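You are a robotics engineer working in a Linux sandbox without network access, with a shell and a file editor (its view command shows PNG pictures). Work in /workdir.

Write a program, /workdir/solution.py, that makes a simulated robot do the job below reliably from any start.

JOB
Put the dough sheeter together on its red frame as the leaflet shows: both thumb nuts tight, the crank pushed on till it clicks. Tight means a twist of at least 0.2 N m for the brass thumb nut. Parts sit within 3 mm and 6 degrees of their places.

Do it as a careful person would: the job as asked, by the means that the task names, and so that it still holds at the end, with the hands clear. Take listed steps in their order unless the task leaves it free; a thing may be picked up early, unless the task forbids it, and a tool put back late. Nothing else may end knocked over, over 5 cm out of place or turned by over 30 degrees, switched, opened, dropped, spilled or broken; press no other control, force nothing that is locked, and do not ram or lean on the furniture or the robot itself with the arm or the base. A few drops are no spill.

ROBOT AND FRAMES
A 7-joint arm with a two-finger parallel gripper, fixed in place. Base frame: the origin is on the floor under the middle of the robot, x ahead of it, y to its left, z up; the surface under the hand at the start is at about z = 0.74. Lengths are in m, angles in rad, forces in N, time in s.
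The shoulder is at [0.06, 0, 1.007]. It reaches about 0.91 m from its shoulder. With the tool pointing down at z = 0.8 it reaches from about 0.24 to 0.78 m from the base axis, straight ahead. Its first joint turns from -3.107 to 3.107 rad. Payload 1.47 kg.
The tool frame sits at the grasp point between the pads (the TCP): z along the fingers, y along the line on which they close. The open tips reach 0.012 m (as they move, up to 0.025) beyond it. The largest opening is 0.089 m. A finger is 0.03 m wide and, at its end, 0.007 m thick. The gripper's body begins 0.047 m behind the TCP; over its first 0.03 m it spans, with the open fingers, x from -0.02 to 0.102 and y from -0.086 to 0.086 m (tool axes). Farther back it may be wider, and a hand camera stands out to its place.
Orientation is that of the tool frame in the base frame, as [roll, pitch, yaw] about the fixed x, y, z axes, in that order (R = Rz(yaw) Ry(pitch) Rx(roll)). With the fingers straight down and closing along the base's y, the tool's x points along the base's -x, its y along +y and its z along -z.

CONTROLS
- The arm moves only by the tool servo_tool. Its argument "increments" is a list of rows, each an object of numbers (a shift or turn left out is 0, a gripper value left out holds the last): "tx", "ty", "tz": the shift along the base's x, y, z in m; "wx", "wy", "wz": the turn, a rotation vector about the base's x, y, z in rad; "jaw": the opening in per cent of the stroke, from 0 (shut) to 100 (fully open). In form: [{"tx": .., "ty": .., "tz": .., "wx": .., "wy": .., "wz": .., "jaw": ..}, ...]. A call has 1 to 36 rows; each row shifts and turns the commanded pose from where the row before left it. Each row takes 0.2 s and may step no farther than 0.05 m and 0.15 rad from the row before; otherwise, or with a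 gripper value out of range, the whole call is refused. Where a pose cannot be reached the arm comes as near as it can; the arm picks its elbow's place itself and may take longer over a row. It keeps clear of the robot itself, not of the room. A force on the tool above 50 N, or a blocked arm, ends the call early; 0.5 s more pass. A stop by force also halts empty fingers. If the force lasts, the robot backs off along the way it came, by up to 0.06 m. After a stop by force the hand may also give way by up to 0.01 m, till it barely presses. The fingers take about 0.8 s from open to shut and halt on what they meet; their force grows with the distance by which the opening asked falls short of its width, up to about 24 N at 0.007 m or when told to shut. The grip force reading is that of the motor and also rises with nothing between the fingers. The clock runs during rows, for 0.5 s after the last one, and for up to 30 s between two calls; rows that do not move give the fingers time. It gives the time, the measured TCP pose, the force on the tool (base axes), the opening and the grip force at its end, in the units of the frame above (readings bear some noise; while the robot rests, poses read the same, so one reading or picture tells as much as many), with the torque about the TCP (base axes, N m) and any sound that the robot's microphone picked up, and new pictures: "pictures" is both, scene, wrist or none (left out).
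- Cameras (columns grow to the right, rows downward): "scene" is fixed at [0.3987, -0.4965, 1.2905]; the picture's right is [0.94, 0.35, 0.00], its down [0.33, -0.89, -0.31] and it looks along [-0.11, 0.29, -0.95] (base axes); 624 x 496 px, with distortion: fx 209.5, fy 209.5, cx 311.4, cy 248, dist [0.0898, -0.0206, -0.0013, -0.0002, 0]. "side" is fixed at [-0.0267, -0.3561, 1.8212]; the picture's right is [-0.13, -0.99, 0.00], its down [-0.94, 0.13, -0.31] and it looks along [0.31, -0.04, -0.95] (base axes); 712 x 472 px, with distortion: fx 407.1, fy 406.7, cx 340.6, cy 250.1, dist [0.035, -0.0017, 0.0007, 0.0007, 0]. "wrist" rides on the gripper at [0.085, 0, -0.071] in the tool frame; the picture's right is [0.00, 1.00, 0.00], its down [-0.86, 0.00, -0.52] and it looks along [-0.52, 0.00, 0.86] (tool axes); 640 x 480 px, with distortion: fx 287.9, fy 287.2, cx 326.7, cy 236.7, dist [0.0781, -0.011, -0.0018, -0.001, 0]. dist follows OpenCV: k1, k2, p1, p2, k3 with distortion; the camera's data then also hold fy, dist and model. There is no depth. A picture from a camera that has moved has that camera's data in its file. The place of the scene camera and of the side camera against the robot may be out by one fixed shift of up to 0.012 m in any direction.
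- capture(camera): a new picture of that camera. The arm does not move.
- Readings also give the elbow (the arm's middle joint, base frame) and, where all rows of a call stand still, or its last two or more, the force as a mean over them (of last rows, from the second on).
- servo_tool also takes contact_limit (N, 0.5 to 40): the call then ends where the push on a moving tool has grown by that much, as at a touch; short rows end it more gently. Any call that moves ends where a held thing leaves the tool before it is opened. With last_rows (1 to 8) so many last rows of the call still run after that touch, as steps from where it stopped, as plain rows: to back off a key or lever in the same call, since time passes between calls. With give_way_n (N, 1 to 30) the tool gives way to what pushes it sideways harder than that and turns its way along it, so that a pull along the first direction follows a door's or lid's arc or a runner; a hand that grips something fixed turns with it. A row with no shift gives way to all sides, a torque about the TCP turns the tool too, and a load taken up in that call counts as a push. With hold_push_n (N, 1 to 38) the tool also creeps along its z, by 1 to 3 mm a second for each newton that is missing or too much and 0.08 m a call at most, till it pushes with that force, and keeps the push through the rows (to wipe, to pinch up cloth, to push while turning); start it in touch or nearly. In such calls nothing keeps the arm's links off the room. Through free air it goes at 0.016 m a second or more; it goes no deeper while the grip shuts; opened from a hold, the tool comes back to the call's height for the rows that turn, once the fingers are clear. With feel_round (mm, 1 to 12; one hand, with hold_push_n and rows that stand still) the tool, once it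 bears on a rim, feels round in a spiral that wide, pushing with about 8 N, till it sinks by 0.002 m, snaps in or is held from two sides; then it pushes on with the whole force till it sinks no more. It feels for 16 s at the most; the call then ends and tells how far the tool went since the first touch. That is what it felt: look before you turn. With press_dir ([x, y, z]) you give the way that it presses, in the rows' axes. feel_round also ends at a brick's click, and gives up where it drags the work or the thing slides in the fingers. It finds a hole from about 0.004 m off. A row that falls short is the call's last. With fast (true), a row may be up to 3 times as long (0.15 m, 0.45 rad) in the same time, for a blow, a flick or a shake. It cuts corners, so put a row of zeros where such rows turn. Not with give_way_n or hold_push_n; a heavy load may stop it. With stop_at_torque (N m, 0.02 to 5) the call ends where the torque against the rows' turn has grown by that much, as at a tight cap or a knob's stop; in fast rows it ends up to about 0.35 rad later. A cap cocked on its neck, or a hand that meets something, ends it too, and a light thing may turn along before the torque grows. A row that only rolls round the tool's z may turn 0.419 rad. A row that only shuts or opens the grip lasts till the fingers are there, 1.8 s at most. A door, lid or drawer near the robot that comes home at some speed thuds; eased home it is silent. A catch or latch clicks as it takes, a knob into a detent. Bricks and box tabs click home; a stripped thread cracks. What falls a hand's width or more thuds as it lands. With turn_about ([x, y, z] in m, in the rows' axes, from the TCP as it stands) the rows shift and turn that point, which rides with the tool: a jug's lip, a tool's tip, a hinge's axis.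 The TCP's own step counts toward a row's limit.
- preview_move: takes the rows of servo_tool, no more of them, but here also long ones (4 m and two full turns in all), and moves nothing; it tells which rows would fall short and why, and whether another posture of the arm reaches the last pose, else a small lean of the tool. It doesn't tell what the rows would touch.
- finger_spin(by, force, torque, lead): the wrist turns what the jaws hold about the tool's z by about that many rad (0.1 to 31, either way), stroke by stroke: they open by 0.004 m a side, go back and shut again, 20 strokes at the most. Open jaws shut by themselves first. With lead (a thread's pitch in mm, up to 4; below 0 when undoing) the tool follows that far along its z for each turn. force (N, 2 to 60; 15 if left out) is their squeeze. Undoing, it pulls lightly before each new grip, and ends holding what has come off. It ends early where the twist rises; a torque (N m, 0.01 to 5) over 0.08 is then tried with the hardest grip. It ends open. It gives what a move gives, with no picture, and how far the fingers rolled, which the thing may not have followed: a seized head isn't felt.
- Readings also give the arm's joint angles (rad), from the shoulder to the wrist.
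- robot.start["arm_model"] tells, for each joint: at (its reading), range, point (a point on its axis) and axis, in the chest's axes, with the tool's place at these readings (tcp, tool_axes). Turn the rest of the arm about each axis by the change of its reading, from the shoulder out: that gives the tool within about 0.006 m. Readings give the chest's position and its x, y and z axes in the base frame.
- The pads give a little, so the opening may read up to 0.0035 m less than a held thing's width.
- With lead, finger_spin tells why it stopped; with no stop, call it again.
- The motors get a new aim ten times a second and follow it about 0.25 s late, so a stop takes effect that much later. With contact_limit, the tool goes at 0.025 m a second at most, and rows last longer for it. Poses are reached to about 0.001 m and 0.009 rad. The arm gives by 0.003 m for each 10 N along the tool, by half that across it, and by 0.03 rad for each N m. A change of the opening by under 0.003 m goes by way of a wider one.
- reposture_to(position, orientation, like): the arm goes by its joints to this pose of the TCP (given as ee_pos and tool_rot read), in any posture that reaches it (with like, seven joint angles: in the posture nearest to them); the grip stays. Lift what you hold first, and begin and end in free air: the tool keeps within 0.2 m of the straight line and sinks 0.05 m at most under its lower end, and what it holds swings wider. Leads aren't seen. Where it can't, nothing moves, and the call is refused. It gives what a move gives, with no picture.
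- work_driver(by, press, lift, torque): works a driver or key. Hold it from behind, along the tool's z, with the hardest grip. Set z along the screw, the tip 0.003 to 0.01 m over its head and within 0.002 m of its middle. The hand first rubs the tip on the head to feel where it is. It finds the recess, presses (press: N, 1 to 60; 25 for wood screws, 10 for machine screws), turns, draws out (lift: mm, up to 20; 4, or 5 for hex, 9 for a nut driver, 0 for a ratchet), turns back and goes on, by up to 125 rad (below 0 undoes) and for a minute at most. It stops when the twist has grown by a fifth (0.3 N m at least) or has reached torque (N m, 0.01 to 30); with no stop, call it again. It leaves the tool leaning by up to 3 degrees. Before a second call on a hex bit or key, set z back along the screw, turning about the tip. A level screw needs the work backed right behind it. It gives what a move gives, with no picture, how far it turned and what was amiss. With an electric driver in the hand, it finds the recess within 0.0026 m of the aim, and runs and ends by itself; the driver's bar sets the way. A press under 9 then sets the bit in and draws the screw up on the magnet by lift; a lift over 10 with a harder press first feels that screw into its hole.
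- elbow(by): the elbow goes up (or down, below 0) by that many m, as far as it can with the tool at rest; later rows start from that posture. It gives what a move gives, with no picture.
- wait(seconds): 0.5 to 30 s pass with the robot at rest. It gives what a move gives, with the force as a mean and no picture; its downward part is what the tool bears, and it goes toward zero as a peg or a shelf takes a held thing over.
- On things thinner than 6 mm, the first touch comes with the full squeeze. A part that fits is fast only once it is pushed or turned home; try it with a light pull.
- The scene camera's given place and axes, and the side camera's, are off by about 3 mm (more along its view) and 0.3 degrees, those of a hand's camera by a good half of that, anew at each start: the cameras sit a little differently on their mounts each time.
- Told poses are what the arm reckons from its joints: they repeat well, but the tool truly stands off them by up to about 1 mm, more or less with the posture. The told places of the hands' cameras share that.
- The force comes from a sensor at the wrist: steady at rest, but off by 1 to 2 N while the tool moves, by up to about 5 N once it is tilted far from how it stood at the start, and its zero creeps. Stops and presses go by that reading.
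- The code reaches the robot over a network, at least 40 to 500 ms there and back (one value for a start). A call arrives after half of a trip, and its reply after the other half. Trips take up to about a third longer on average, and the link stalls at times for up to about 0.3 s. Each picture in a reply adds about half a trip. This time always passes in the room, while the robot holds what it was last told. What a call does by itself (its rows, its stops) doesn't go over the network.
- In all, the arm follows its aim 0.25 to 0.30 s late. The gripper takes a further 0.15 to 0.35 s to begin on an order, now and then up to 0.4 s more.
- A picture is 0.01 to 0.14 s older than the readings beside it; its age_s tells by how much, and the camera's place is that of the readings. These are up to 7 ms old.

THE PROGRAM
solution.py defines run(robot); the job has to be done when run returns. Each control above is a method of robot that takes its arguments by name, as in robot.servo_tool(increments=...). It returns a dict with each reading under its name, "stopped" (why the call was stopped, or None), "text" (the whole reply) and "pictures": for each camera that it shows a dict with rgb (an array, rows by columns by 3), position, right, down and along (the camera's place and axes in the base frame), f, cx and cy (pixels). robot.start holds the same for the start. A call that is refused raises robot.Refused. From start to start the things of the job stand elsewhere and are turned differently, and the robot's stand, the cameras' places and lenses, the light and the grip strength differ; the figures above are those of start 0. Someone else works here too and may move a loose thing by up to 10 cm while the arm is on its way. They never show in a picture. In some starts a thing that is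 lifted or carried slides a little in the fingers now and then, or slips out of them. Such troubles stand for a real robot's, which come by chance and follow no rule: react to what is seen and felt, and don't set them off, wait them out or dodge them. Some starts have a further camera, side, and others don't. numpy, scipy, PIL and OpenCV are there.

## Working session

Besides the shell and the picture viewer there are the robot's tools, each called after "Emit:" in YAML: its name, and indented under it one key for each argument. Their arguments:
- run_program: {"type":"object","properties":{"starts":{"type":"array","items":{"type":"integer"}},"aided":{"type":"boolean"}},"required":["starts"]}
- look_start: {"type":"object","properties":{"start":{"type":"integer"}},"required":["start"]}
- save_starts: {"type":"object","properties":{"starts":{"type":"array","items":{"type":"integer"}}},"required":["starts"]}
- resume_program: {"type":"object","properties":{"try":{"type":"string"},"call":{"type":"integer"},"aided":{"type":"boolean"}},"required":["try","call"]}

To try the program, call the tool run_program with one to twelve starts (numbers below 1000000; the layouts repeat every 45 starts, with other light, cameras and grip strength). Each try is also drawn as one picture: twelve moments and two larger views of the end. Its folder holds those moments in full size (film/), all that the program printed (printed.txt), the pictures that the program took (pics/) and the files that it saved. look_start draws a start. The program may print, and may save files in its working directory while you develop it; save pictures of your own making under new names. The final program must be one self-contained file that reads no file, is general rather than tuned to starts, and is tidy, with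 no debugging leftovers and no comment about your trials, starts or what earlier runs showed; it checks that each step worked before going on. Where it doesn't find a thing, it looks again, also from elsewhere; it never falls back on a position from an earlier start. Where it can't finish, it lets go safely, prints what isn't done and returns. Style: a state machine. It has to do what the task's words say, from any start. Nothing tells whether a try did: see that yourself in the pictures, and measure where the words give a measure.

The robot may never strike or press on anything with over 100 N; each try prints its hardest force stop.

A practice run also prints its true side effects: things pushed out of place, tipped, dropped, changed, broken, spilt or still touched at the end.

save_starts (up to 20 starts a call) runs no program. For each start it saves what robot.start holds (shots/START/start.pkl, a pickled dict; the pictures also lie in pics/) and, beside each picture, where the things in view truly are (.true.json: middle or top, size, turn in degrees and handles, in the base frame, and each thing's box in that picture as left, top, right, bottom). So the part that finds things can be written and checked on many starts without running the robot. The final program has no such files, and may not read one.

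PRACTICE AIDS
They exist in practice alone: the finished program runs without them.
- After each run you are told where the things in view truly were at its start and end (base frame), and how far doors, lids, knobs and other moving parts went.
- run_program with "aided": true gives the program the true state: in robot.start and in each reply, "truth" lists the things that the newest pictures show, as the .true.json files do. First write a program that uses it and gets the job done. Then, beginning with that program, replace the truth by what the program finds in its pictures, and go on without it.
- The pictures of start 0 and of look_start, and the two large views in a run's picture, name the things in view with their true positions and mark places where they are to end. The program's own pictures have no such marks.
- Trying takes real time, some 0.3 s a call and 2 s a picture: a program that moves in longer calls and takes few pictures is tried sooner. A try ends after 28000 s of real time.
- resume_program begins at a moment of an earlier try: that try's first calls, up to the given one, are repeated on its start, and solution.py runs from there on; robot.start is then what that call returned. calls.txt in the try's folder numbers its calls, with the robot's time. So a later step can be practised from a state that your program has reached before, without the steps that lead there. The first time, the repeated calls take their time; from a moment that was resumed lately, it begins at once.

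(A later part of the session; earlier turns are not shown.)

Emit:
run_program:
  starts: [0,1,2,3,6,7,8,9,10,11,12,13]

```text
start 0: the program ran to its end; ended at 14 s after 6 calls; force stops 0; side effects: none; picture: runs/007_start0/film.png
truly, at the start (base frame, m): sheeter frame middle [0.467, -0.375, 0.81], turned -147.0 degrees; crumb tray middle [0.275, -0.341, 0.749], turned 60.0 degrees; long drive roller middle [0.671, -0.132, 0.763], turned -59.0 degrees; short roller middle [0.718, -0.188, 0.763], turned -59.0 degrees; white bearing block middle [0.388, -0.583, 0.75], turned 32.0 degrees; white bearing block middle [0.279, -0.518, 0.75], turned -100.0 degrees; blue gap block middle [0.247, -0.202, 0.756], turned 46.0 degrees; feed table middle [0.374, -0.157, 0.781], turned 170.0 degrees; white bearing block middle [0.026, -0.66, 0.75], turned 41.0 degrees; white bearing block middle [0.048, -0.552, 0.75], turned -166.0 degrees; blue gap block middle [-0.017, -0.471, 0.756], turned 35.0 degrees; feed table middle [0.572, 0.006, 0.781], turned -25.0 degrees; top bridge middle [0.242, -0.724, 0.755], turned -122.0 degrees; brass thumb nut middle [0.23, -0.469, 0.748], turned -41.0 degrees; brass thumb nut middle [0.2, -0.398, 0.748], turned -47.0 degrees; crank middle [0.128, -0.631, 0.771], turned -21.0 degrees
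truly, at the end (base frame, m): sheeter frame middle [0.467, -0.375, 0.81], turned -147.0 degrees; crumb tray middle [0.275, -0.341, 0.749], turned 60.0 degrees; long drive roller middle [0.671, -0.132, 0.763], turned -59.0 degrees; short roller middle [0.718, -0.188, 0.763], turned -59.0 degrees; white bearing block middle [0.388, -0.583, 0.75], turned 32.0 degrees; white bearing block middle [0.279, -0.518, 0.75], turned -100.0 degrees; blue gap block middle [0.247, -0.202, 0.756], turned 46.0 degrees; feed table middle [0.374, -0.157, 0.781], turned 170.0 degrees; white bearing block middle [0.026, -0.66, 0.75], turned 41.0 degrees; white bearing block middle [0.048, -0.552, 0.75], turned -166.0 degrees; blue gap block middle [-0.017, -0.471, 0.756], turned 35.0 degrees; feed table middle [0.572, 0.006, 0.781], turned -25.0 degrees; top bridge middle [0.242, -0.724, 0.755], turned -122.0 degrees; brass thumb nut middle [0.23, -0.469, 0.748], turned -41.0 degrees; brass thumb nut middle [0.2, -0.398, 0.748], turned -47.0 degrees; crank middle [0.128, -0.631, 0.771], turned -21.0 degrees
[[ 7.84910422e-01 -2.58321598e-01 -1.25031686e-05  2.17891185e+00
   4.44265823e-05  7.71022830e-01 -2.49540552e-04]] [ True] True [0.737, -0.26, 0.042, 2.18, 0.024, 0.771, -0.021]
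None [0.737, -0.26, 0.042, 2.18, 0.024, 0.771, -0.021]
None [0.443, -0.262, -0.166, 2.178, -0.073, 0.773, 0.049]
None [0.199, -0.284, -0.417, 2.176, -0.182, 0.78, 0.129]
None [-0.066, -0.33, -0.646, 2.171, -0.302, 0.801, 0.218]
None [-0.396, -0.407, -0.843, 2.159, -0.464, 0.845, 0.33]

start 1: the program ran to its end; ended at 14 s after 6 calls; force stops 0; side effects: none; picture: runs/007_start1/film.png
truly, at the start (base frame, m): sheeter frame middle [0.558, -0.05, 0.81], turned -90.0 degrees; crumb tray middle [0.399, -0.214, 0.749], turned 97.0 degrees; long drive roller middle [0.615, 0.248, 0.763], turned 13.0 degrees; short roller middle [0.682, 0.275, 0.763], turned 13.0 degrees; white bearing block middle [0.569, -0.245, 0.75], turned 117.0 degrees; white bearing block middle [0.489, -0.366, 0.75], turned -110.0 degrees; blue gap block middle [0.341, -0.098, 0.756], turned 105.0 degrees; feed table middle [0.382, 0.061, 0.781], turned 115.0 degrees; white bearing block middle [0.318, -0.202, 0.75], turned 36.0 degrees; white bearing block middle [0.337, -0.392, 0.75], turned -60.0 degrees; blue gap block middle [0.628, -0.48, 0.756], turned -101.0 degrees; feed table middle [0.441, 0.341, 0.781], turned 177.0 degrees; top bridge middle [0.666, -0.376, 0.755], turned 11.0 degrees; brass thumb nut middle [0.378, -0.517, 0.748], turned 165.0 degrees; brass thumb nut middle [0.418, -0.045, 0.748], turned -50.0 degrees; crank middle [0.482, -0.235, 0.771], turned 170.0 degrees
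truly, at the end (base frame, m): sheeter frame middle [0.558, -0.05, 0.81], turned -90.0 degrees; crumb tray middle [0.399, -0.214, 0.749], turned 97.0 degrees; short roller middle [0.682, 0.275, 0.763], turned 13.0 degrees; white bearing block middle [0.569, -0.245, 0.75], turned 117.0 degrees; white bearing block middle [0.489, -0.366, 0.75], turned -110.0 degrees; blue gap block middle [0.341, -0.098, 0.756], turned 105.0 degrees; feed table middle [0.382, 0.061, 0.781], turned 115.0 degrees; white bearing block middle [0.318, -0.202, 0.75], turned 36.0 degrees; white bearing block middle [0.337, -0.392, 0.75], turned -60.0 degrees; blue gap block middle [0.628, -0.48, 0.756], turned -101.0 degrees; feed table middle [0.441, 0.341, 0.781], turned 177.0 degrees; top bridge middle [0.666, -0.376, 0.755], turned 11.0 degrees; brass thumb nut middle [0.378, -0.517, 0.748], turned 165.0 degrees; brass thumb nut middle [0.418, -0.045, 0.748], turned -50.0 degrees; crank middle [0.482, -0.235, 0.771], turned 170.0 degrees
[[ 7.85338757e-01 -2.58162356e-01  1.98667195e-06  2.17842960e+00
   8.75018683e-05  7.71406672e-01 -2.24845809e-04]] [ True] True [0.763, -0.258, 0.021, 2.18, 0.009, 0.771, -0.003]
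None [0.761, -0.258, 0.023, 2.176, 0.009, 0.775, -0.003]
None [0.468, -0.264, -0.19, 2.18, -0.075, 0.771, 0.052]
None [0.216, -0.284, -0.435, 2.173, -0.183, 0.784, 0.134]
None [-0.091, -0.323, -0.623, 2.169, -0.295, 0.799, 0.211]
None [-0.407, -0.401, -0.838, 2.159, -0.452, 0.84, 0.321]

start 2: the program ran to its end; ended at 16 s after 6 calls; force stops 0; side effects: none; picture: runs/007_start2/film.png
truly, at the start (base frame, m): sheeter frame middle [0.487, -0.024, 0.81], turned -84.0 degrees; crumb tray middle [0.308, -0.214, 0.749], turned 150.0 degrees; long drive roller middle [0.523, 0.228, 0.763], turned -31.0 degrees; short roller middle [0.59, 0.2, 0.763], turned -31.0 degrees; white bearing block middle [0.638, -0.232, 0.75], turned -102.0 degrees; white bearing block middle [0.48, -0.289, 0.75], turned -93.0 degrees; blue gap block middle [0.31, -0.086, 0.756], turned -166.0 degrees; feed table middle [0.355, 0.203, 0.781], turned -75.0 degrees; white bearing block middle [0.482, -0.197, 0.75], turned -66.0 degrees; white bearing block middle [0.482, -0.414, 0.75], turned -101.0 degrees; blue gap block middle [0.288, -0.456, 0.756], turned -32.0 degrees; feed table middle [0.505, 0.447, 0.781], turned -37.0 degrees; top bridge middle [0.655, -0.344, 0.755], turned 170.0 degrees; brass thumb nut middle [0.697, -0.233, 0.748], turned -1.0 degrees; brass thumb nut middle [0.399, -0.182, 0.748], turned -21.0 degrees; crank middle [0.632, 0.023, 0.771], turned 67.0 degrees
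truly, at the end (base frame, m): sheeter frame middle [0.487, -0.024, 0.81], turned -84.0 degrees; crumb tray middle [0.308, -0.214, 0.749], turned 150.0 degrees; long drive roller middle [0.523, 0.228, 0.763], turned -31.0 degrees; short roller middle [0.59, 0.2, 0.763], turned -31.0 degrees; white bearing block middle [0.638, -0.232, 0.75], turned -102.0 degrees; white bearing block middle [0.48, -0.289, 0.75], turned -93.0 degrees; blue gap block middle [0.31, -0.086, 0.756], turned -166.0 degrees; feed table middle [0.355, 0.203, 0.781], turned -75.0 degrees; white bearing block middle [0.482, -0.197, 0.75], turned -66.0 degrees; white bearing block middle [0.482, -0.414, 0.75], turned -101.0 degrees; blue gap block middle [0.288, -0.456, 0.756], turned -32.0 degrees; feed table middle [0.505, 0.447, 0.781], turned -37.0 degrees; top bridge middle [0.655, -0.344, 0.755], turned 170.0 degrees; brass thumb nut middle [0.697, -0.233, 0.748], turned -1.0 degrees; brass thumb nut middle [0.399, -0.182, 0.748], turned -21.0 degrees; crank middle [0.632, 0.023, 0.771], turned 67.0 degrees
[[ 7.84921144e-01 -2.57757587e-01  2.61090445e-06  2.17847948e+00
   3.80338941e-04  7.70852740e-01 -5.71462302e-04]] [ True] True [0.747, -0.255, 0.035, 2.173, 0.016, 0.778, -0.014]
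None [0.747, -0.255, 0.035, 2.173, 0.016, 0.777, -0.012]
None [0.454, -0.26, -0.178, 2.175, -0.068, 0.777, 0.049]
None [0.197, -0.284, -0.419, 2.176, -0.175, 0.78, 0.124]
None [-0.075, -0.326, -0.637, 2.171, -0.304, 0.798, 0.22]
None [-0.403, -0.403, -0.84, 2.159, -0.456, 0.841, 0.325]

start 3: the program ran to its end; ended at 14 s after 6 calls; force stops 0; side effects: none; picture: runs/007_start3/film.png
truly, at the start (base frame, m): sheeter frame middle [0.586, 0.013, 0.81], turned 21.0 degrees; crumb tray middle [0.462, -0.215, 0.749], turned -13.0 degrees; long drive roller middle [0.564, 0.307, 0.763], turned 8.0 degrees; short roller middle [0.633, 0.328, 0.763], turned 8.0 degrees; white bearing block middle [0.607, -0.458, 0.75], turned 5.0 degrees; white bearing block middle [0.57, -0.316, 0.75], turned -86.0 degrees; blue gap block middle [0.565, -0.161, 0.756], turned -136.0 degrees; feed table middle [0.393, 0.282, 0.781], turned -7.0 degrees; white bearing block middle [0.773, -0.294, 0.75], turned -108.0 degrees; white bearing block middle [0.48, -0.398, 0.75], turned -94.0 degrees; blue gap block middle [0.369, -0.032, 0.756], turned 55.0 degrees; feed table middle [0.383, 0.437, 0.781], turned -154.0 degrees; top bridge middle [0.65, -0.267, 0.755], turned -93.0 degrees; brass thumb nut middle [0.49, -0.442, 0.748], turned -87.0 degrees; brass thumb nut middle [0.381, -0.305, 0.748], turned 108.0 degrees; crank middle [0.365, -0.098, 0.771], turned -167.0 degrees
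truly, at the end (base frame, m): sheeter frame middle [0.586, 0.013, 0.81], turned 21.0 degrees; crumb tray middle [0.462, -0.215, 0.749], turned -13.0 degrees; long drive roller middle [0.564, 0.307, 0.763], turned 8.0 degrees; short roller middle [0.633, 0.328, 0.763], turned 8.0 degrees; white bearing block middle [0.607, -0.458, 0.75], turned 5.0 degrees; white bearing block middle [0.57, -0.316, 0.75], turned -86.0 degrees; blue gap block middle [0.565, -0.161, 0.756], turned -136.0 degrees; feed table middle [0.393, 0.282, 0.781], turned -7.0 degrees; white bearing block middle [0.773, -0.294, 0.75], turned -108.0 degrees; white bearing block middle [0.48, -0.398, 0.75], turned -94.0 degrees; blue gap block middle [0.369, -0.032, 0.756], turned 55.0 degrees; feed table middle [0.383, 0.437, 0.781], turned -154.0 degrees; top bridge middle [0.65, -0.267, 0.755], turned -93.0 degrees; brass thumb nut middle [0.49, -0.442, 0.748], turned -87.0 degrees; brass thumb nut middle [0.381, -0.305, 0.748], turned 108.0 degrees; crank middle [0.365, -0.098, 0.771], turned -167.0 degrees
[[ 7.85495553e-01 -2.58369578e-01 -7.04673972e-06  2.17916593e+00
   3.41543130e-05  7.70836204e-01  9.76575832e-05]] [ True] True [0.747, -0.26, 0.035, 2.178, 0.016, 0.773, -0.014]
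None [0.747, -0.26, 0.033, 2.178, 0.016, 0.773, -0.014]
None [0.454, -0.262, -0.176, 2.178, -0.073, 0.773, 0.052]
None [0.209, -0.283, -0.428, 2.173, -0.182, 0.785, 0.133]
None [-0.093, -0.321, -0.625, 2.169, -0.286, 0.799, 0.201]
None [-0.393, -0.408, -0.848, 2.159, -0.461, 0.843, 0.328]

start 6: the program ran to its end; ended at 15 s after 6 calls; force stops 0; side effects: none; picture: runs/007_start6/film.png
truly, at the start (base frame, m): sheeter frame middle [0.575, 0.045, 0.81], turned -180.0 degrees; crumb tray middle [0.487, -0.131, 0.749], turned 174.0 degrees; long drive roller middle [0.559, 0.371, 0.763], turned 1.0 degrees; short roller middle [0.631, 0.383, 0.763], turned 1.0 degrees; white bearing block middle [0.505, -0.272, 0.75], turned 89.0 degrees; white bearing block middle [0.443, -0.2, 0.75], turned -91.0 degrees; blue gap block middle [0.448, -0.376, 0.756], turned 25.0 degrees; feed table middle [0.409, 0.231, 0.781], turned -82.0 degrees; white bearing block middle [0.346, 0.029, 0.75], turned 168.0 degrees; white bearing block middle [0.395, -0.32, 0.75], turned -80.0 degrees; blue gap block middle [0.452, -0.449, 0.756], turned -99.0 degrees; feed table middle [0.43, 0.434, 0.781], turned 142.0 degrees; top bridge middle [0.636, -0.353, 0.755], turned -1.0 degrees; brass thumb nut middle [0.584, -0.262, 0.748], turned -68.0 degrees; brass thumb nut middle [0.832, -0.221, 0.748], turned 134.0 degrees; crank middle [0.344, -0.227, 0.771], turned 83.0 degrees
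truly, at the end (base frame, m): sheeter frame middle [0.575, 0.045, 0.81], turned -180.0 degrees; crumb tray middle [0.487, -0.131, 0.749], turned 174.0 degrees; long drive roller middle [0.559, 0.371, 0.763], turned 1.0 degrees; short roller middle [0.631, 0.383, 0.763], turned 1.0 degrees; white bearing block middle [0.505, -0.272, 0.75], turned 89.0 degrees; white bearing block middle [0.443, -0.2, 0.75], turned -91.0 degrees; blue gap block middle [0.448, -0.376, 0.756], turned 25.0 degrees; feed table middle [0.409, 0.231, 0.781], turned -82.0 degrees; white bearing block middle [0.346, 0.029, 0.75], turned 168.0 degrees; white bearing block middle [0.395, -0.32, 0.75], turned -80.0 degrees; blue gap block middle [0.452, -0.449, 0.756], turned -99.0 degrees; feed table middle [0.43, 0.434, 0.781], turned 142.0 degrees; top bridge middle [0.636, -0.353, 0.755], turned -1.0 degrees; brass thumb nut middle [0.584, -0.262, 0.748], turned -68.0 degrees; brass thumb nut middle [0.832, -0.221, 0.748], turned 134.0 degrees; crank middle [0.344, -0.227, 0.771], turned 83.0 degrees
[[ 7.85610275e-01 -2.58541419e-01 -1.06916482e-06  2.17899971e+00
  -1.37069833e-04  7.70970832e-01  1.84023862e-04]] [ True] True [0.754, -0.26, 0.031, 2.183, 0.005, 0.766, 0.0]
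None [0.752, -0.262, 0.031, 2.183, 0.007, 0.766, 0.0]
None [0.463, -0.264, -0.185, 2.18, -0.07, 0.771, 0.047]
None [0.208, -0.284, -0.428, 2.173, -0.178, 0.784, 0.124]
None [-0.061, -0.332, -0.649, 2.169, -0.307, 0.805, 0.222]
None [-0.389, -0.408, -0.85, 2.155, -0.464, 0.848, 0.33]

start 7: the program ran to its end; ended at 15 s after 6 calls; force stops 0; side effects: none; picture: runs/007_start7/film.png
truly, at the start (base frame, m): sheeter frame middle [0.538, -0.022, 0.81], turned -12.0 degrees; crumb tray middle [0.345, -0.19, 0.749], turned 89.0 degrees; long drive roller middle [0.522, 0.223, 0.763], turned 4.0 degrees; short roller middle [0.593, 0.238, 0.763], turned 4.0 degrees; white bearing block middle [0.294, -0.066, 0.75], turned 146.0 degrees; white bearing block middle [0.426, -0.349, 0.75], turned -112.0 degrees; blue gap block middle [0.345, -0.456, 0.756], turned -57.0 degrees; feed table middle [0.344, 0.083, 0.781], turned -67.0 degrees; white bearing block middle [0.361, -0.1, 0.75], turned -110.0 degrees; white bearing block middle [0.351, -0.387, 0.75], turned -59.0 degrees; blue gap block middle [0.414, -0.2, 0.756], turned 70.0 degrees; feed table middle [0.345, 0.314, 0.781], turned -62.0 degrees; top bridge middle [0.554, -0.307, 0.755], turned 49.0 degrees; brass thumb nut middle [0.592, -0.531, 0.748], turned 137.0 degrees; brass thumb nut middle [0.298, -0.37, 0.748], turned -164.0 degrees; crank middle [0.329, -0.319, 0.771], turned -165.0 degrees
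truly, at the end (base frame, m): sheeter frame middle [0.538, -0.022, 0.81], turned -12.0 degrees; crumb tray middle [0.345, -0.19, 0.749], turned 89.0 degrees; long drive roller middle [0.522, 0.223, 0.763], turned 4.0 degrees; short roller middle [0.593, 0.238, 0.763], turned 4.0 degrees; white bearing block middle [0.294, -0.066, 0.75], turned 146.0 degrees; white bearing block middle [0.426, -0.349, 0.75], turned -112.0 degrees; blue gap block middle [0.345, -0.456, 0.756], turned -57.0 degrees; feed table middle [0.344, 0.083, 0.781], turned -67.0 degrees; white bearing block middle [0.361, -0.1, 0.75], turned -110.0 degrees; white bearing block middle [0.351, -0.387, 0.75], turned -59.0 degrees; blue gap block middle [0.414, -0.2, 0.756], turned 70.0 degrees; feed table middle [0.345, 0.314, 0.781], turned -62.0 degrees; top bridge middle [0.554, -0.307, 0.755], turned 49.0 degrees; brass thumb nut middle [0.592, -0.531, 0.748], turned 137.0 degrees; brass thumb nut middle [0.298, -0.37, 0.748], turned -164.0 degrees; crank middle [0.329, -0.319, 0.771], turned -165.0 degrees
[[ 7.85409653e-01 -2.58628837e-01  3.63912976e-06  2.17901003e+00
  -5.54509496e-05  7.71115279e-01 -2.34162928e-05]] [ True] True [0.773, -0.258, 0.01, 2.178, 0.009, 0.773, -0.003]
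None [0.773, -0.258, 0.01, 2.178, 0.009, 0.773, -0.005]
None [0.48, -0.264, -0.202, 2.178, -0.075, 0.773, 0.051]
None [0.18, -0.281, -0.401, 2.175, -0.169, 0.782, 0.126]
None [-0.086, -0.323, -0.627, 2.166, -0.297, 0.808, 0.209]
None [-0.412, -0.398, -0.831, 2.159, -0.452, 0.84, 0.325]

start 8: the program ran to its end; ended at 14 s after 6 calls; force stops 0; side effects: none; picture: runs/007_start8/film.png
truly, at the start (base frame, m): sheeter frame middle [0.597, 0.16, 0.81], turned 90.0 degrees; crumb tray middle [0.401, 0.038, 0.749], turned 54.0 degrees; long drive roller middle [0.461, 0.445, 0.763], turned -7.0 degrees; short roller middle [0.534, 0.447, 0.763], turned -7.0 degrees; white bearing block middle [0.427, 0.265, 0.75], turned 163.0 degrees; white bearing block middle [0.498, -0.146, 0.75], turned -127.0 degrees; blue gap block middle [0.715, 0.008, 0.756], turned -24.0 degrees; feed table middle [0.336, 0.391, 0.781], turned -99.0 degrees; white bearing block middle [0.367, -0.128, 0.75], turned -24.0 degrees; white bearing block middle [0.344, -0.179, 0.75], turned -96.0 degrees; blue gap block middle [0.439, -0.263, 0.756], turned -135.0 degrees; feed table middle [0.552, 0.631, 0.781], turned 19.0 degrees; top bridge middle [0.711, -0.21, 0.755], turned 16.0 degrees; brass thumb nut middle [0.544, -0.013, 0.748], turned 79.0 degrees; brass thumb nut middle [0.536, -0.217, 0.748], turned -158.0 degrees; crank middle [0.817, -0.028, 0.771], turned -159.0 degrees
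truly, at the end (base frame, m): sheeter frame middle [0.597, 0.16, 0.81], turned 90.0 degrees; crumb tray middle [0.401, 0.038, 0.749], turned 54.0 degrees; long drive roller middle [0.461, 0.445, 0.763], turned -7.0 degrees; short roller middle [0.534, 0.447, 0.763], turned -7.0 degrees; white bearing block middle [0.427, 0.265, 0.75], turned 163.0 degrees; white bearing block middle [0.498, -0.146, 0.75], turned -127.0 degrees; blue gap block middle [0.715, 0.008, 0.756], turned -24.0 degrees; feed table middle [0.336, 0.391, 0.781], turned -99.0 degrees; white bearing block middle [0.367, -0.128, 0.75], turned -24.0 degrees; white bearing block middle [0.344, -0.179, 0.75], turned -96.0 degrees; blue gap block middle [0.439, -0.263, 0.756], turned -135.0 degrees; feed table middle [0.552, 0.631, 0.781], turned 19.0 degrees; top bridge middle [0.711, -0.21, 0.755], turned 16.0 degrees; brass thumb nut middle [0.544, -0.013, 0.748], turned 79.0 degrees; brass thumb nut middle [0.536, -0.217, 0.748], turned -158.0 degrees; crank middle [0.817, -0.028, 0.771], turned -159.0 degrees
[[ 7.85364768e-01 -2.59054928e-01 -3.11286137e-06  2.17965052e+00
  -8.27000297e-06  7.71084376e-01  8.10827443e-05]] [ True] True [0.717, -0.258, 0.065, 2.182, 0.017, 0.766, -0.014]
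None [0.716, -0.258, 0.065, 2.182, 0.019, 0.766, -0.014]
None [0.478, -0.262, -0.199, 2.175, -0.077, 0.775, 0.051]
None [0.178, -0.283, -0.4, 2.18, -0.173, 0.777, 0.126]
None [-0.079, -0.325, -0.635, 2.168, -0.293, 0.805, 0.206]
None [-0.405, -0.401, -0.836, 2.157, -0.456, 0.843, 0.325]

start 9: the program ran to its end; ended at 15 s after 6 calls; force stops 0; side effects: none; picture: runs/007_start9/film.png
truly, at the start (base frame, m): sheeter frame middle [0.487, 0.082, 0.81], turned 155.0 degrees; crumb tray middle [0.481, -0.15, 0.749], turned 88.0 degrees; long drive roller middle [0.548, 0.339, 0.763], turned 10.0 degrees; short roller middle [0.617, 0.362, 0.763], turned 10.0 degrees; white bearing block middle [0.469, -0.269, 0.75], turned 110.0 degrees; white bearing block middle [0.415, -0.246, 0.75], turned -83.0 degrees; blue gap block middle [0.57, -0.127, 0.756], turned -90.0 degrees; feed table middle [0.376, 0.282, 0.781], turned 0.0 degrees; white bearing block middle [0.714, -0.319, 0.75], turned -78.0 degrees; white bearing block middle [0.315, -0.187, 0.75], turned -122.0 degrees; blue gap block middle [0.404, -0.09, 0.756], turned -178.0 degrees; feed table middle [0.394, 0.403, 0.781], turned -132.0 degrees; top bridge middle [0.573, -0.26, 0.755], turned -90.0 degrees; brass thumb nut middle [0.283, -0.288, 0.748], turned 148.0 degrees; brass thumb nut middle [0.634, -0.119, 0.748], turned -7.0 degrees; crank middle [0.477, -0.35, 0.771], turned -51.0 degrees
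truly, at the end (base frame, m): sheeter frame middle [0.487, 0.082, 0.81], turned 155.0 degrees; crumb tray middle [0.481, -0.15, 0.749], turned 88.0 degrees; long drive roller middle [0.548, 0.339, 0.763], turned 10.0 degrees; short roller middle [0.617, 0.362, 0.763], turned 10.0 degrees; white bearing block middle [0.469, -0.269, 0.75], turned 110.0 degrees; white bearing block middle [0.415, -0.246, 0.75], turned -83.0 degrees; blue gap block middle [0.57, -0.127, 0.756], turned -90.0 degrees; feed table middle [0.376, 0.282, 0.781], turned 0.0 degrees; white bearing block middle [0.714, -0.319, 0.75], turned -78.0 degrees; white bearing block middle [0.315, -0.187, 0.75], turned -122.0 degrees; blue gap block middle [0.404, -0.09, 0.756], turned -178.0 degrees; feed table middle [0.394, 0.403, 0.781], turned -132.0 degrees; top bridge middle [0.573, -0.26, 0.755], turned -90.0 degrees; brass thumb nut middle [0.283, -0.288, 0.748], turned 148.0 degrees; brass thumb nut middle [0.634, -0.119, 0.748], turned -7.0 degrees; crank middle [0.477, -0.35, 0.771], turned -51.0 degrees
[[ 7.85428255e-01 -2.59208300e-01 -3.06842152e-07  2.18003965e+00
  -6.91700613e-06  7.70550664e-01 -5.65930693e-05]] [ True] True [0.728, -0.255, 0.052, 2.173, 0.021, 0.777, -0.017]
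None [0.728, -0.255, 0.052, 2.173, 0.021, 0.777, -0.016]
None [0.482, -0.265, -0.202, 2.18, -0.08, 0.771, 0.056]
None [0.182, -0.283, -0.405, 2.178, -0.171, 0.775, 0.122]
None [-0.08, -0.325, -0.635, 2.168, -0.293, 0.803, 0.211]
None [-0.407, -0.403, -0.836, 2.161, -0.457, 0.84, 0.325]

start 10: the program ran to its end; ended at 14 s after 6 calls; force stops 0; side effects: none; picture: runs/007_start10/film.png
truly, at the start (base frame, m): sheeter frame middle [0.674, -0.016, 0.81], turned 95.0 degrees; crumb tray middle [0.419, -0.258, 0.749], turned 79.0 degrees; long drive roller middle [0.623, 0.312, 0.763], turned -11.0 degrees; short roller middle [0.696, 0.309, 0.763], turned -11.0 degrees; white bearing block middle [0.518, -0.442, 0.75], turned -107.0 degrees; white bearing block middle [0.562, -0.187, 0.75], turned -79.0 degrees; blue gap block middle [0.456, -0.046, 0.756], turned -116.0 degrees; feed table middle [0.481, 0.223, 0.781], turned -141.0 degrees; white bearing block middle [0.501, -0.165, 0.75], turned 13.0 degrees; white bearing block middle [0.646, -0.342, 0.75], turned -107.0 degrees; blue gap block middle [0.521, -0.033, 0.756], turned 87.0 degrees; feed table middle [0.53, 0.415, 0.781], turned -91.0 degrees; top bridge middle [0.706, -0.455, 0.755], turned 157.0 degrees; brass thumb nut middle [0.561, -0.247, 0.748], turned 55.0 degrees; brass thumb nut middle [0.537, 0.016, 0.748], turned 6.0 degrees; crank middle [0.503, -0.343, 0.771], turned 89.0 degrees
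truly, at the end (base frame, m): sheeter frame middle [0.674, -0.016, 0.81], turned 95.0 degrees; crumb tray middle [0.419, -0.258, 0.749], turned 79.0 degrees; long drive roller middle [0.623, 0.312, 0.763], turned -11.0 degrees; short roller middle [0.696, 0.309, 0.763], turned -11.0 degrees; white bearing block middle [0.518, -0.442, 0.75], turned -107.0 degrees; white bearing block middle [0.562, -0.187, 0.75], turned -79.0 degrees; blue gap block middle [0.456, -0.046, 0.756], turned -116.0 degrees; feed table middle [0.481, 0.223, 0.781], turned -141.0 degrees; white bearing block middle [0.501, -0.165, 0.75], turned 13.0 degrees; white bearing block middle [0.646, -0.342, 0.75], turned -107.0 degrees; blue gap block middle [0.521, -0.033, 0.756], turned 87.0 degrees; feed table middle [0.53, 0.415, 0.781], turned -91.0 degrees; top bridge middle [0.706, -0.455, 0.755], turned 157.0 degrees; brass thumb nut middle [0.561, -0.247, 0.748], turned 55.0 degrees; brass thumb nut middle [0.537, 0.016, 0.748], turned 6.0 degrees; crank middle [0.503, -0.343, 0.771], turned 89.0 degrees
[[ 7.85762125e-01 -2.57930365e-01  2.96750090e-06  2.17872383e+00
  -2.42895272e-04  7.70695849e-01  3.86312276e-04]] [ True] True [0.723, -0.257, 0.059, 2.175, 0.023, 0.777, -0.016]
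None [0.723, -0.255, 0.059, 2.173, 0.023, 0.777, -0.016]
None [0.482, -0.264, -0.202, 2.178, -0.079, 0.773, 0.056]
None [0.18, -0.283, -0.401, 2.178, -0.178, 0.777, 0.131]
None [-0.075, -0.325, -0.635, 2.166, -0.298, 0.806, 0.216]
None [-0.405, -0.405, -0.838, 2.162, -0.461, 0.84, 0.33]

start 11: the program ran to its end; ended at 14 s after 6 calls; force stops 0; side effects: none; picture: runs/007_start11/film.png
truly, at the start (base frame, m): sheeter frame middle [0.588, 0.03, 0.81], turned 176.0 degrees; crumb tray middle [0.385, 0.102, 0.749], turned 89.0 degrees; long drive roller middle [0.617, 0.394, 0.763], turned -16.0 degrees; short roller middle [0.689, 0.385, 0.763], turned -16.0 degrees; white bearing block middle [0.705, 0.191, 0.75], turned 23.0 degrees; white bearing block middle [0.56, -0.107, 0.75], turned -78.0 degrees; blue gap block middle [0.62, -0.107, 0.756], turned 96.0 degrees; feed table middle [0.492, 0.229, 0.781], turned -18.0 degrees; white bearing block middle [0.797, -0.175, 0.75], turned -59.0 degrees; white bearing block middle [0.59, -0.252, 0.75], turned -91.0 degrees; blue gap block middle [0.413, -0.065, 0.756], turned -92.0 degrees; feed table middle [0.462, 0.367, 0.781], turned -108.0 degrees; top bridge middle [0.674, -0.233, 0.755], turned -87.0 degrees; brass thumb nut middle [0.43, -0.132, 0.748], turned 91.0 degrees; brass thumb nut middle [0.508, -0.103, 0.748], turned -39.0 degrees; crank middle [0.439, -0.272, 0.771], turned 120.0 degrees
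truly, at the end (base frame, m): sheeter frame middle [0.588, 0.03, 0.81], turned 176.0 degrees; crumb tray middle [0.385, 0.102, 0.749], turned 89.0 degrees; long drive roller middle [0.617, 0.394, 0.763], turned -16.0 degrees; short roller middle [0.689, 0.385, 0.763], turned -16.0 degrees; white bearing block middle [0.705, 0.191, 0.75], turned 23.0 degrees; white bearing block middle [0.56, -0.107, 0.75], turned -78.0 degrees; blue gap block middle [0.62, -0.107, 0.756], turned 96.0 degrees; feed table middle [0.492, 0.229, 0.781], turned -18.0 degrees; white bearing block middle [0.797, -0.175, 0.75], turned -59.0 degrees; white bearing block middle [0.59, -0.252, 0.75], turned -91.0 degrees; blue gap block middle [0.413, -0.065, 0.756], turned -92.0 degrees; feed table middle [0.462, 0.367, 0.781], turned -108.0 degrees; top bridge middle [0.674, -0.233, 0.755], turned -87.0 degrees; brass thumb nut middle [0.43, -0.132, 0.748], turned 91.0 degrees; brass thumb nut middle [0.508, -0.103, 0.748], turned -39.0 degrees; crank middle [0.439, -0.272, 0.771], turned 120.0 degrees
[[ 7.85685223e-01 -2.58226880e-01 -6.86031910e-06  2.17938144e+00
  -3.72868702e-04  7.70472587e-01  6.61169827e-04]] [ True] True [0.784, -0.257, 0.002, 2.175, -0.007, 0.778, 0.007]
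None [0.785, -0.257, 0.002, 2.175, -0.007, 0.778, 0.005]
None [0.489, -0.264, -0.208, 2.178, -0.091, 0.775, 0.066]
None [0.192, -0.283, -0.414, 2.175, -0.173, 0.782, 0.127]
None [-0.073, -0.323, -0.639, 2.164, -0.302, 0.808, 0.218]
None [-0.405, -0.405, -0.838, 2.161, -0.459, 0.841, 0.33]

start 12: the program ran to its end; ended at 14 s after 6 calls; force stops 0; side effects: none; picture: runs/007_start12/film.png
truly, at the start (base frame, m): sheeter frame middle [0.604, -0.081, 0.81], turned -79.0 degrees; crumb tray middle [0.39, -0.197, 0.749], turned -143.0 degrees; long drive roller middle [0.564, 0.292, 0.763], turned -21.0 degrees; short roller middle [0.635, 0.277, 0.763], turned -21.0 degrees; white bearing block middle [0.406, -0.059, 0.75], turned 128.0 degrees; white bearing block middle [0.441, -0.326, 0.75], turned -119.0 degrees; blue gap block middle [0.645, -0.282, 0.756], turned 95.0 degrees; feed table middle [0.41, 0.118, 0.781], turned 178.0 degrees; white bearing block middle [0.338, -0.351, 0.75], turned 127.0 degrees; white bearing block middle [0.391, -0.43, 0.75], turned -101.0 degrees; blue gap block middle [0.534, -0.291, 0.756], turned -128.0 degrees; feed table middle [0.434, 0.341, 0.781], turned -100.0 degrees; top bridge middle [0.617, -0.413, 0.755], turned 20.0 degrees; brass thumb nut middle [0.601, -0.521, 0.748], turned 151.0 degrees; brass thumb nut middle [0.695, -0.245, 0.748], turned -90.0 degrees; crank middle [0.437, 0.022, 0.771], turned -143.0 degrees
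truly, at the end (base frame, m): sheeter frame middle [0.604, -0.081, 0.81], turned -79.0 degrees; crumb tray middle [0.39, -0.197, 0.749], turned -143.0 degrees; long drive roller middle [0.564, 0.292, 0.763], turned -21.0 degrees; short roller middle [0.635, 0.277, 0.763], turned -21.0 degrees; white bearing block middle [0.406, -0.059, 0.75], turned 128.0 degrees; white bearing block middle [0.441, -0.326, 0.75], turned -119.0 degrees; blue gap block middle [0.645, -0.282, 0.756], turned 95.0 degrees; feed table middle [0.41, 0.118, 0.781], turned 178.0 degrees; white bearing block middle [0.338, -0.351, 0.75], turned 127.0 degrees; white bearing block middle [0.391, -0.43, 0.75], turned -101.0 degrees; blue gap block middle [0.534, -0.291, 0.756], turned -128.0 degrees; feed table middle [0.434, 0.341, 0.781], turned -100.0 degrees; top bridge middle [0.617, -0.413, 0.755], turned 20.0 degrees; brass thumb nut middle [0.601, -0.521, 0.748], turned 151.0 degrees; brass thumb nut middle [0.695, -0.245, 0.748], turned -90.0 degrees; crank middle [0.437, 0.022, 0.771], turned -143.0 degrees
[[ 7.85327804e-01 -2.58614757e-01 -1.09110535e-05  2.17943636e+00
  -3.47276642e-05  7.70819654e-01  4.29261406e-05]] [ True] True [0.792, -0.257, -0.009, 2.178, 0.002, 0.773, -0.007]
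None [0.792, -0.257, -0.009, 2.178, 0.002, 0.773, -0.009]
None [0.494, -0.267, -0.213, 2.182, -0.089, 0.771, 0.066]
None [0.194, -0.283, -0.412, 2.175, -0.183, 0.782, 0.133]
None [-0.073, -0.328, -0.637, 2.171, -0.309, 0.799, 0.22]
None [-0.396, -0.403, -0.845, 2.155, -0.457, 0.845, 0.332]

start 13: the program ran to its end; ended at 15 s after 6 calls; force stops 0; side effects: none; picture: runs/007_start13/film.png
truly, at the start (base frame, m): sheeter frame middle [0.636, 0.144, 0.81], turned -90.0 degrees; crumb tray middle [0.44, 0.003, 0.749], turned 123.0 degrees; long drive roller middle [0.661, 0.44, 0.763], turned -27.0 degrees; short roller middle [0.73, 0.417, 0.763], turned -27.0 degrees; white bearing block middle [0.635, -0.019, 0.75], turned -21.0 degrees; white bearing block middle [0.518, -0.187, 0.75], turned -130.0 degrees; blue gap block middle [0.487, -0.402, 0.756], turned 41.0 degrees; feed table middle [0.455, 0.122, 0.781], turned 21.0 degrees; white bearing block middle [0.389, -0.366, 0.75], turned -46.0 degrees; white bearing block middle [0.461, -0.178, 0.75], turned -64.0 degrees; blue gap block middle [0.573, -0.284, 0.756], turned -175.0 degrees; feed table middle [0.391, 0.274, 0.781], turned -88.0 degrees; top bridge middle [0.704, -0.19, 0.755], turned 98.0 degrees; brass thumb nut middle [0.421, -0.119, 0.748], turned -88.0 degrees; brass thumb nut middle [0.573, -0.151, 0.748], turned 29.0 degrees; crank middle [0.543, -0.089, 0.771], turned -159.0 degrees
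truly, at the end (base frame, m): sheeter frame middle [0.636, 0.144, 0.81], turned -90.0 degrees; crumb tray middle [0.44, 0.003, 0.749], turned 123.0 degrees; long drive roller middle [0.661, 0.44, 0.763], turned -27.0 degrees; short roller middle [0.73, 0.417, 0.763], turned -27.0 degrees; white bearing block middle [0.635, -0.019, 0.75], turned -21.0 degrees; white bearing block middle [0.518, -0.187, 0.75], turned -130.0 degrees; blue gap block middle [0.487, -0.402, 0.756], turned 41.0 degrees; feed table middle [0.455, 0.122, 0.781], turned 21.0 degrees; white bearing block middle [0.389, -0.366, 0.75], turned -46.0 degrees; white bearing block middle [0.461, -0.178, 0.75], turned -64.0 degrees; blue gap block middle [0.573, -0.284, 0.756], turned -175.0 degrees; feed table middle [0.391, 0.274, 0.781], turned -88.0 degrees; top bridge middle [0.704, -0.19, 0.755], turned 98.0 degrees; brass thumb nut middle [0.421, -0.119, 0.748], turned -88.0 degrees; brass thumb nut middle [0.573, -0.151, 0.748], turned 29.0 degrees; crank middle [0.543, -0.089, 0.771], turned -159.0 degrees
[[ 7.85738737e-01 -2.57794716e-01 -6.41743274e-06  2.17858290e+00
  -7.16277849e-05  7.70972135e-01  4.29810025e-04]] [ True] True [0.726, -0.26, 0.054, 2.182, 0.017, 0.768, -0.014]
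None [0.726, -0.26, 0.054, 2.182, 0.019, 0.768, -0.014]
None [0.483, -0.264, -0.204, 2.178, -0.08, 0.771, 0.058]
None [0.187, -0.281, -0.408, 2.171, -0.166, 0.784, 0.117]
None [-0.082, -0.326, -0.63, 2.171, -0.302, 0.799, 0.215]
None [-0.408, -0.4, -0.836, 2.159, -0.449, 0.841, 0.323]
```

View /workdir/start0/pics/000_scene.png

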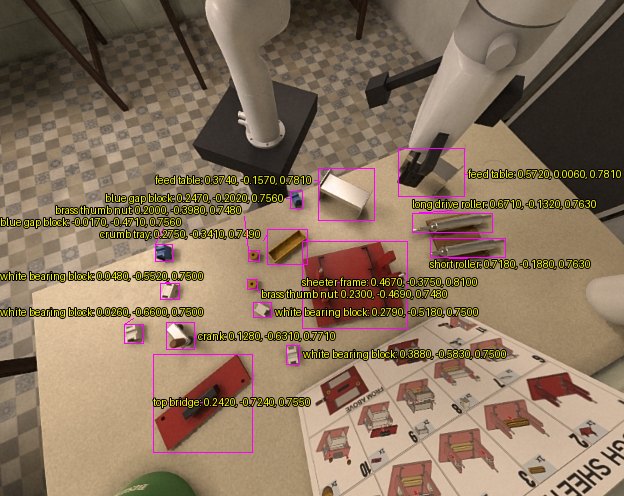

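```bash
cd /workdir; ls runs/007_start1 runs/007_start1/pics; cat tmp/mont.py; python3 -c "
import cv2,numpy as np,glob
for s in (1,8):
    fs=sorted(glob.glob(f'runs/007_start{s}/pics/*wrist.png'))
    ims=[cv2.imread(f) for f in fs]
    cv2.imwrite(f'tmp/m{s}.png',np.vstack([np.hstack(ims[:3]),np.hstack(ims[3:6])]))
"
```

```text
runs/007_start1:
calls.txt
film
film.png
pics
printed.txt
solution.py
survey.pkl

runs/007_start1/pics:
000_scene.json
000_scene.png
000_side.json
000_side.png
000_wrist.json
000_wrist.png
002_wrist.json
002_wrist.png
003_wrist.json
003_wrist.png
005_wrist.json
005_wrist.png
006_wrist.json
006_wrist.png
007_wrist.json
007_wrist.png
import pickle,sys,numpy as np,cv2,json,os
def mont(ims,cols,w=480,h=380):
    out=[]
    for t,im in ims:
        im=cv2.resize(im,(w,h),interpolation=cv2.INTER_AREA).copy()
        cv2.putText(im,str(t),(5,20),0,0.7,(255,255,0),2)
        out.append(im)
    while len(out)%cols: out.append(np.zeros_like(out[0]))
    return np.vstack([np.hstack(out[i:i+cols]) for i in range(0,len(out),cols)])
if __name__=='__main__':
    ims=[]
    for s in range(20):
        d=pickle.load(open(f'shots/{s}/start.pkl','rb'))
        p=d['pictures']
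        print(s,list(p),d['ee_pos'],d['tool_rot'],d['chest position'],p['scene']['position'],p['scene']['f'],p['scene']['rgb'].shape,p['wrist']['f'],p['wrist']['rgb'].shape,p['wrist']['dist'], p['wrist']['model'],p['scene']['model'])
        ims.append((s,p['scene']['rgb']))
    cv2.imwrite('tmp/m1.png',mont(ims[:12],4)[...,::-1])
    cv2.imwrite('tmp/m2.png',mont(ims[12:],4)[...,::-1])
```

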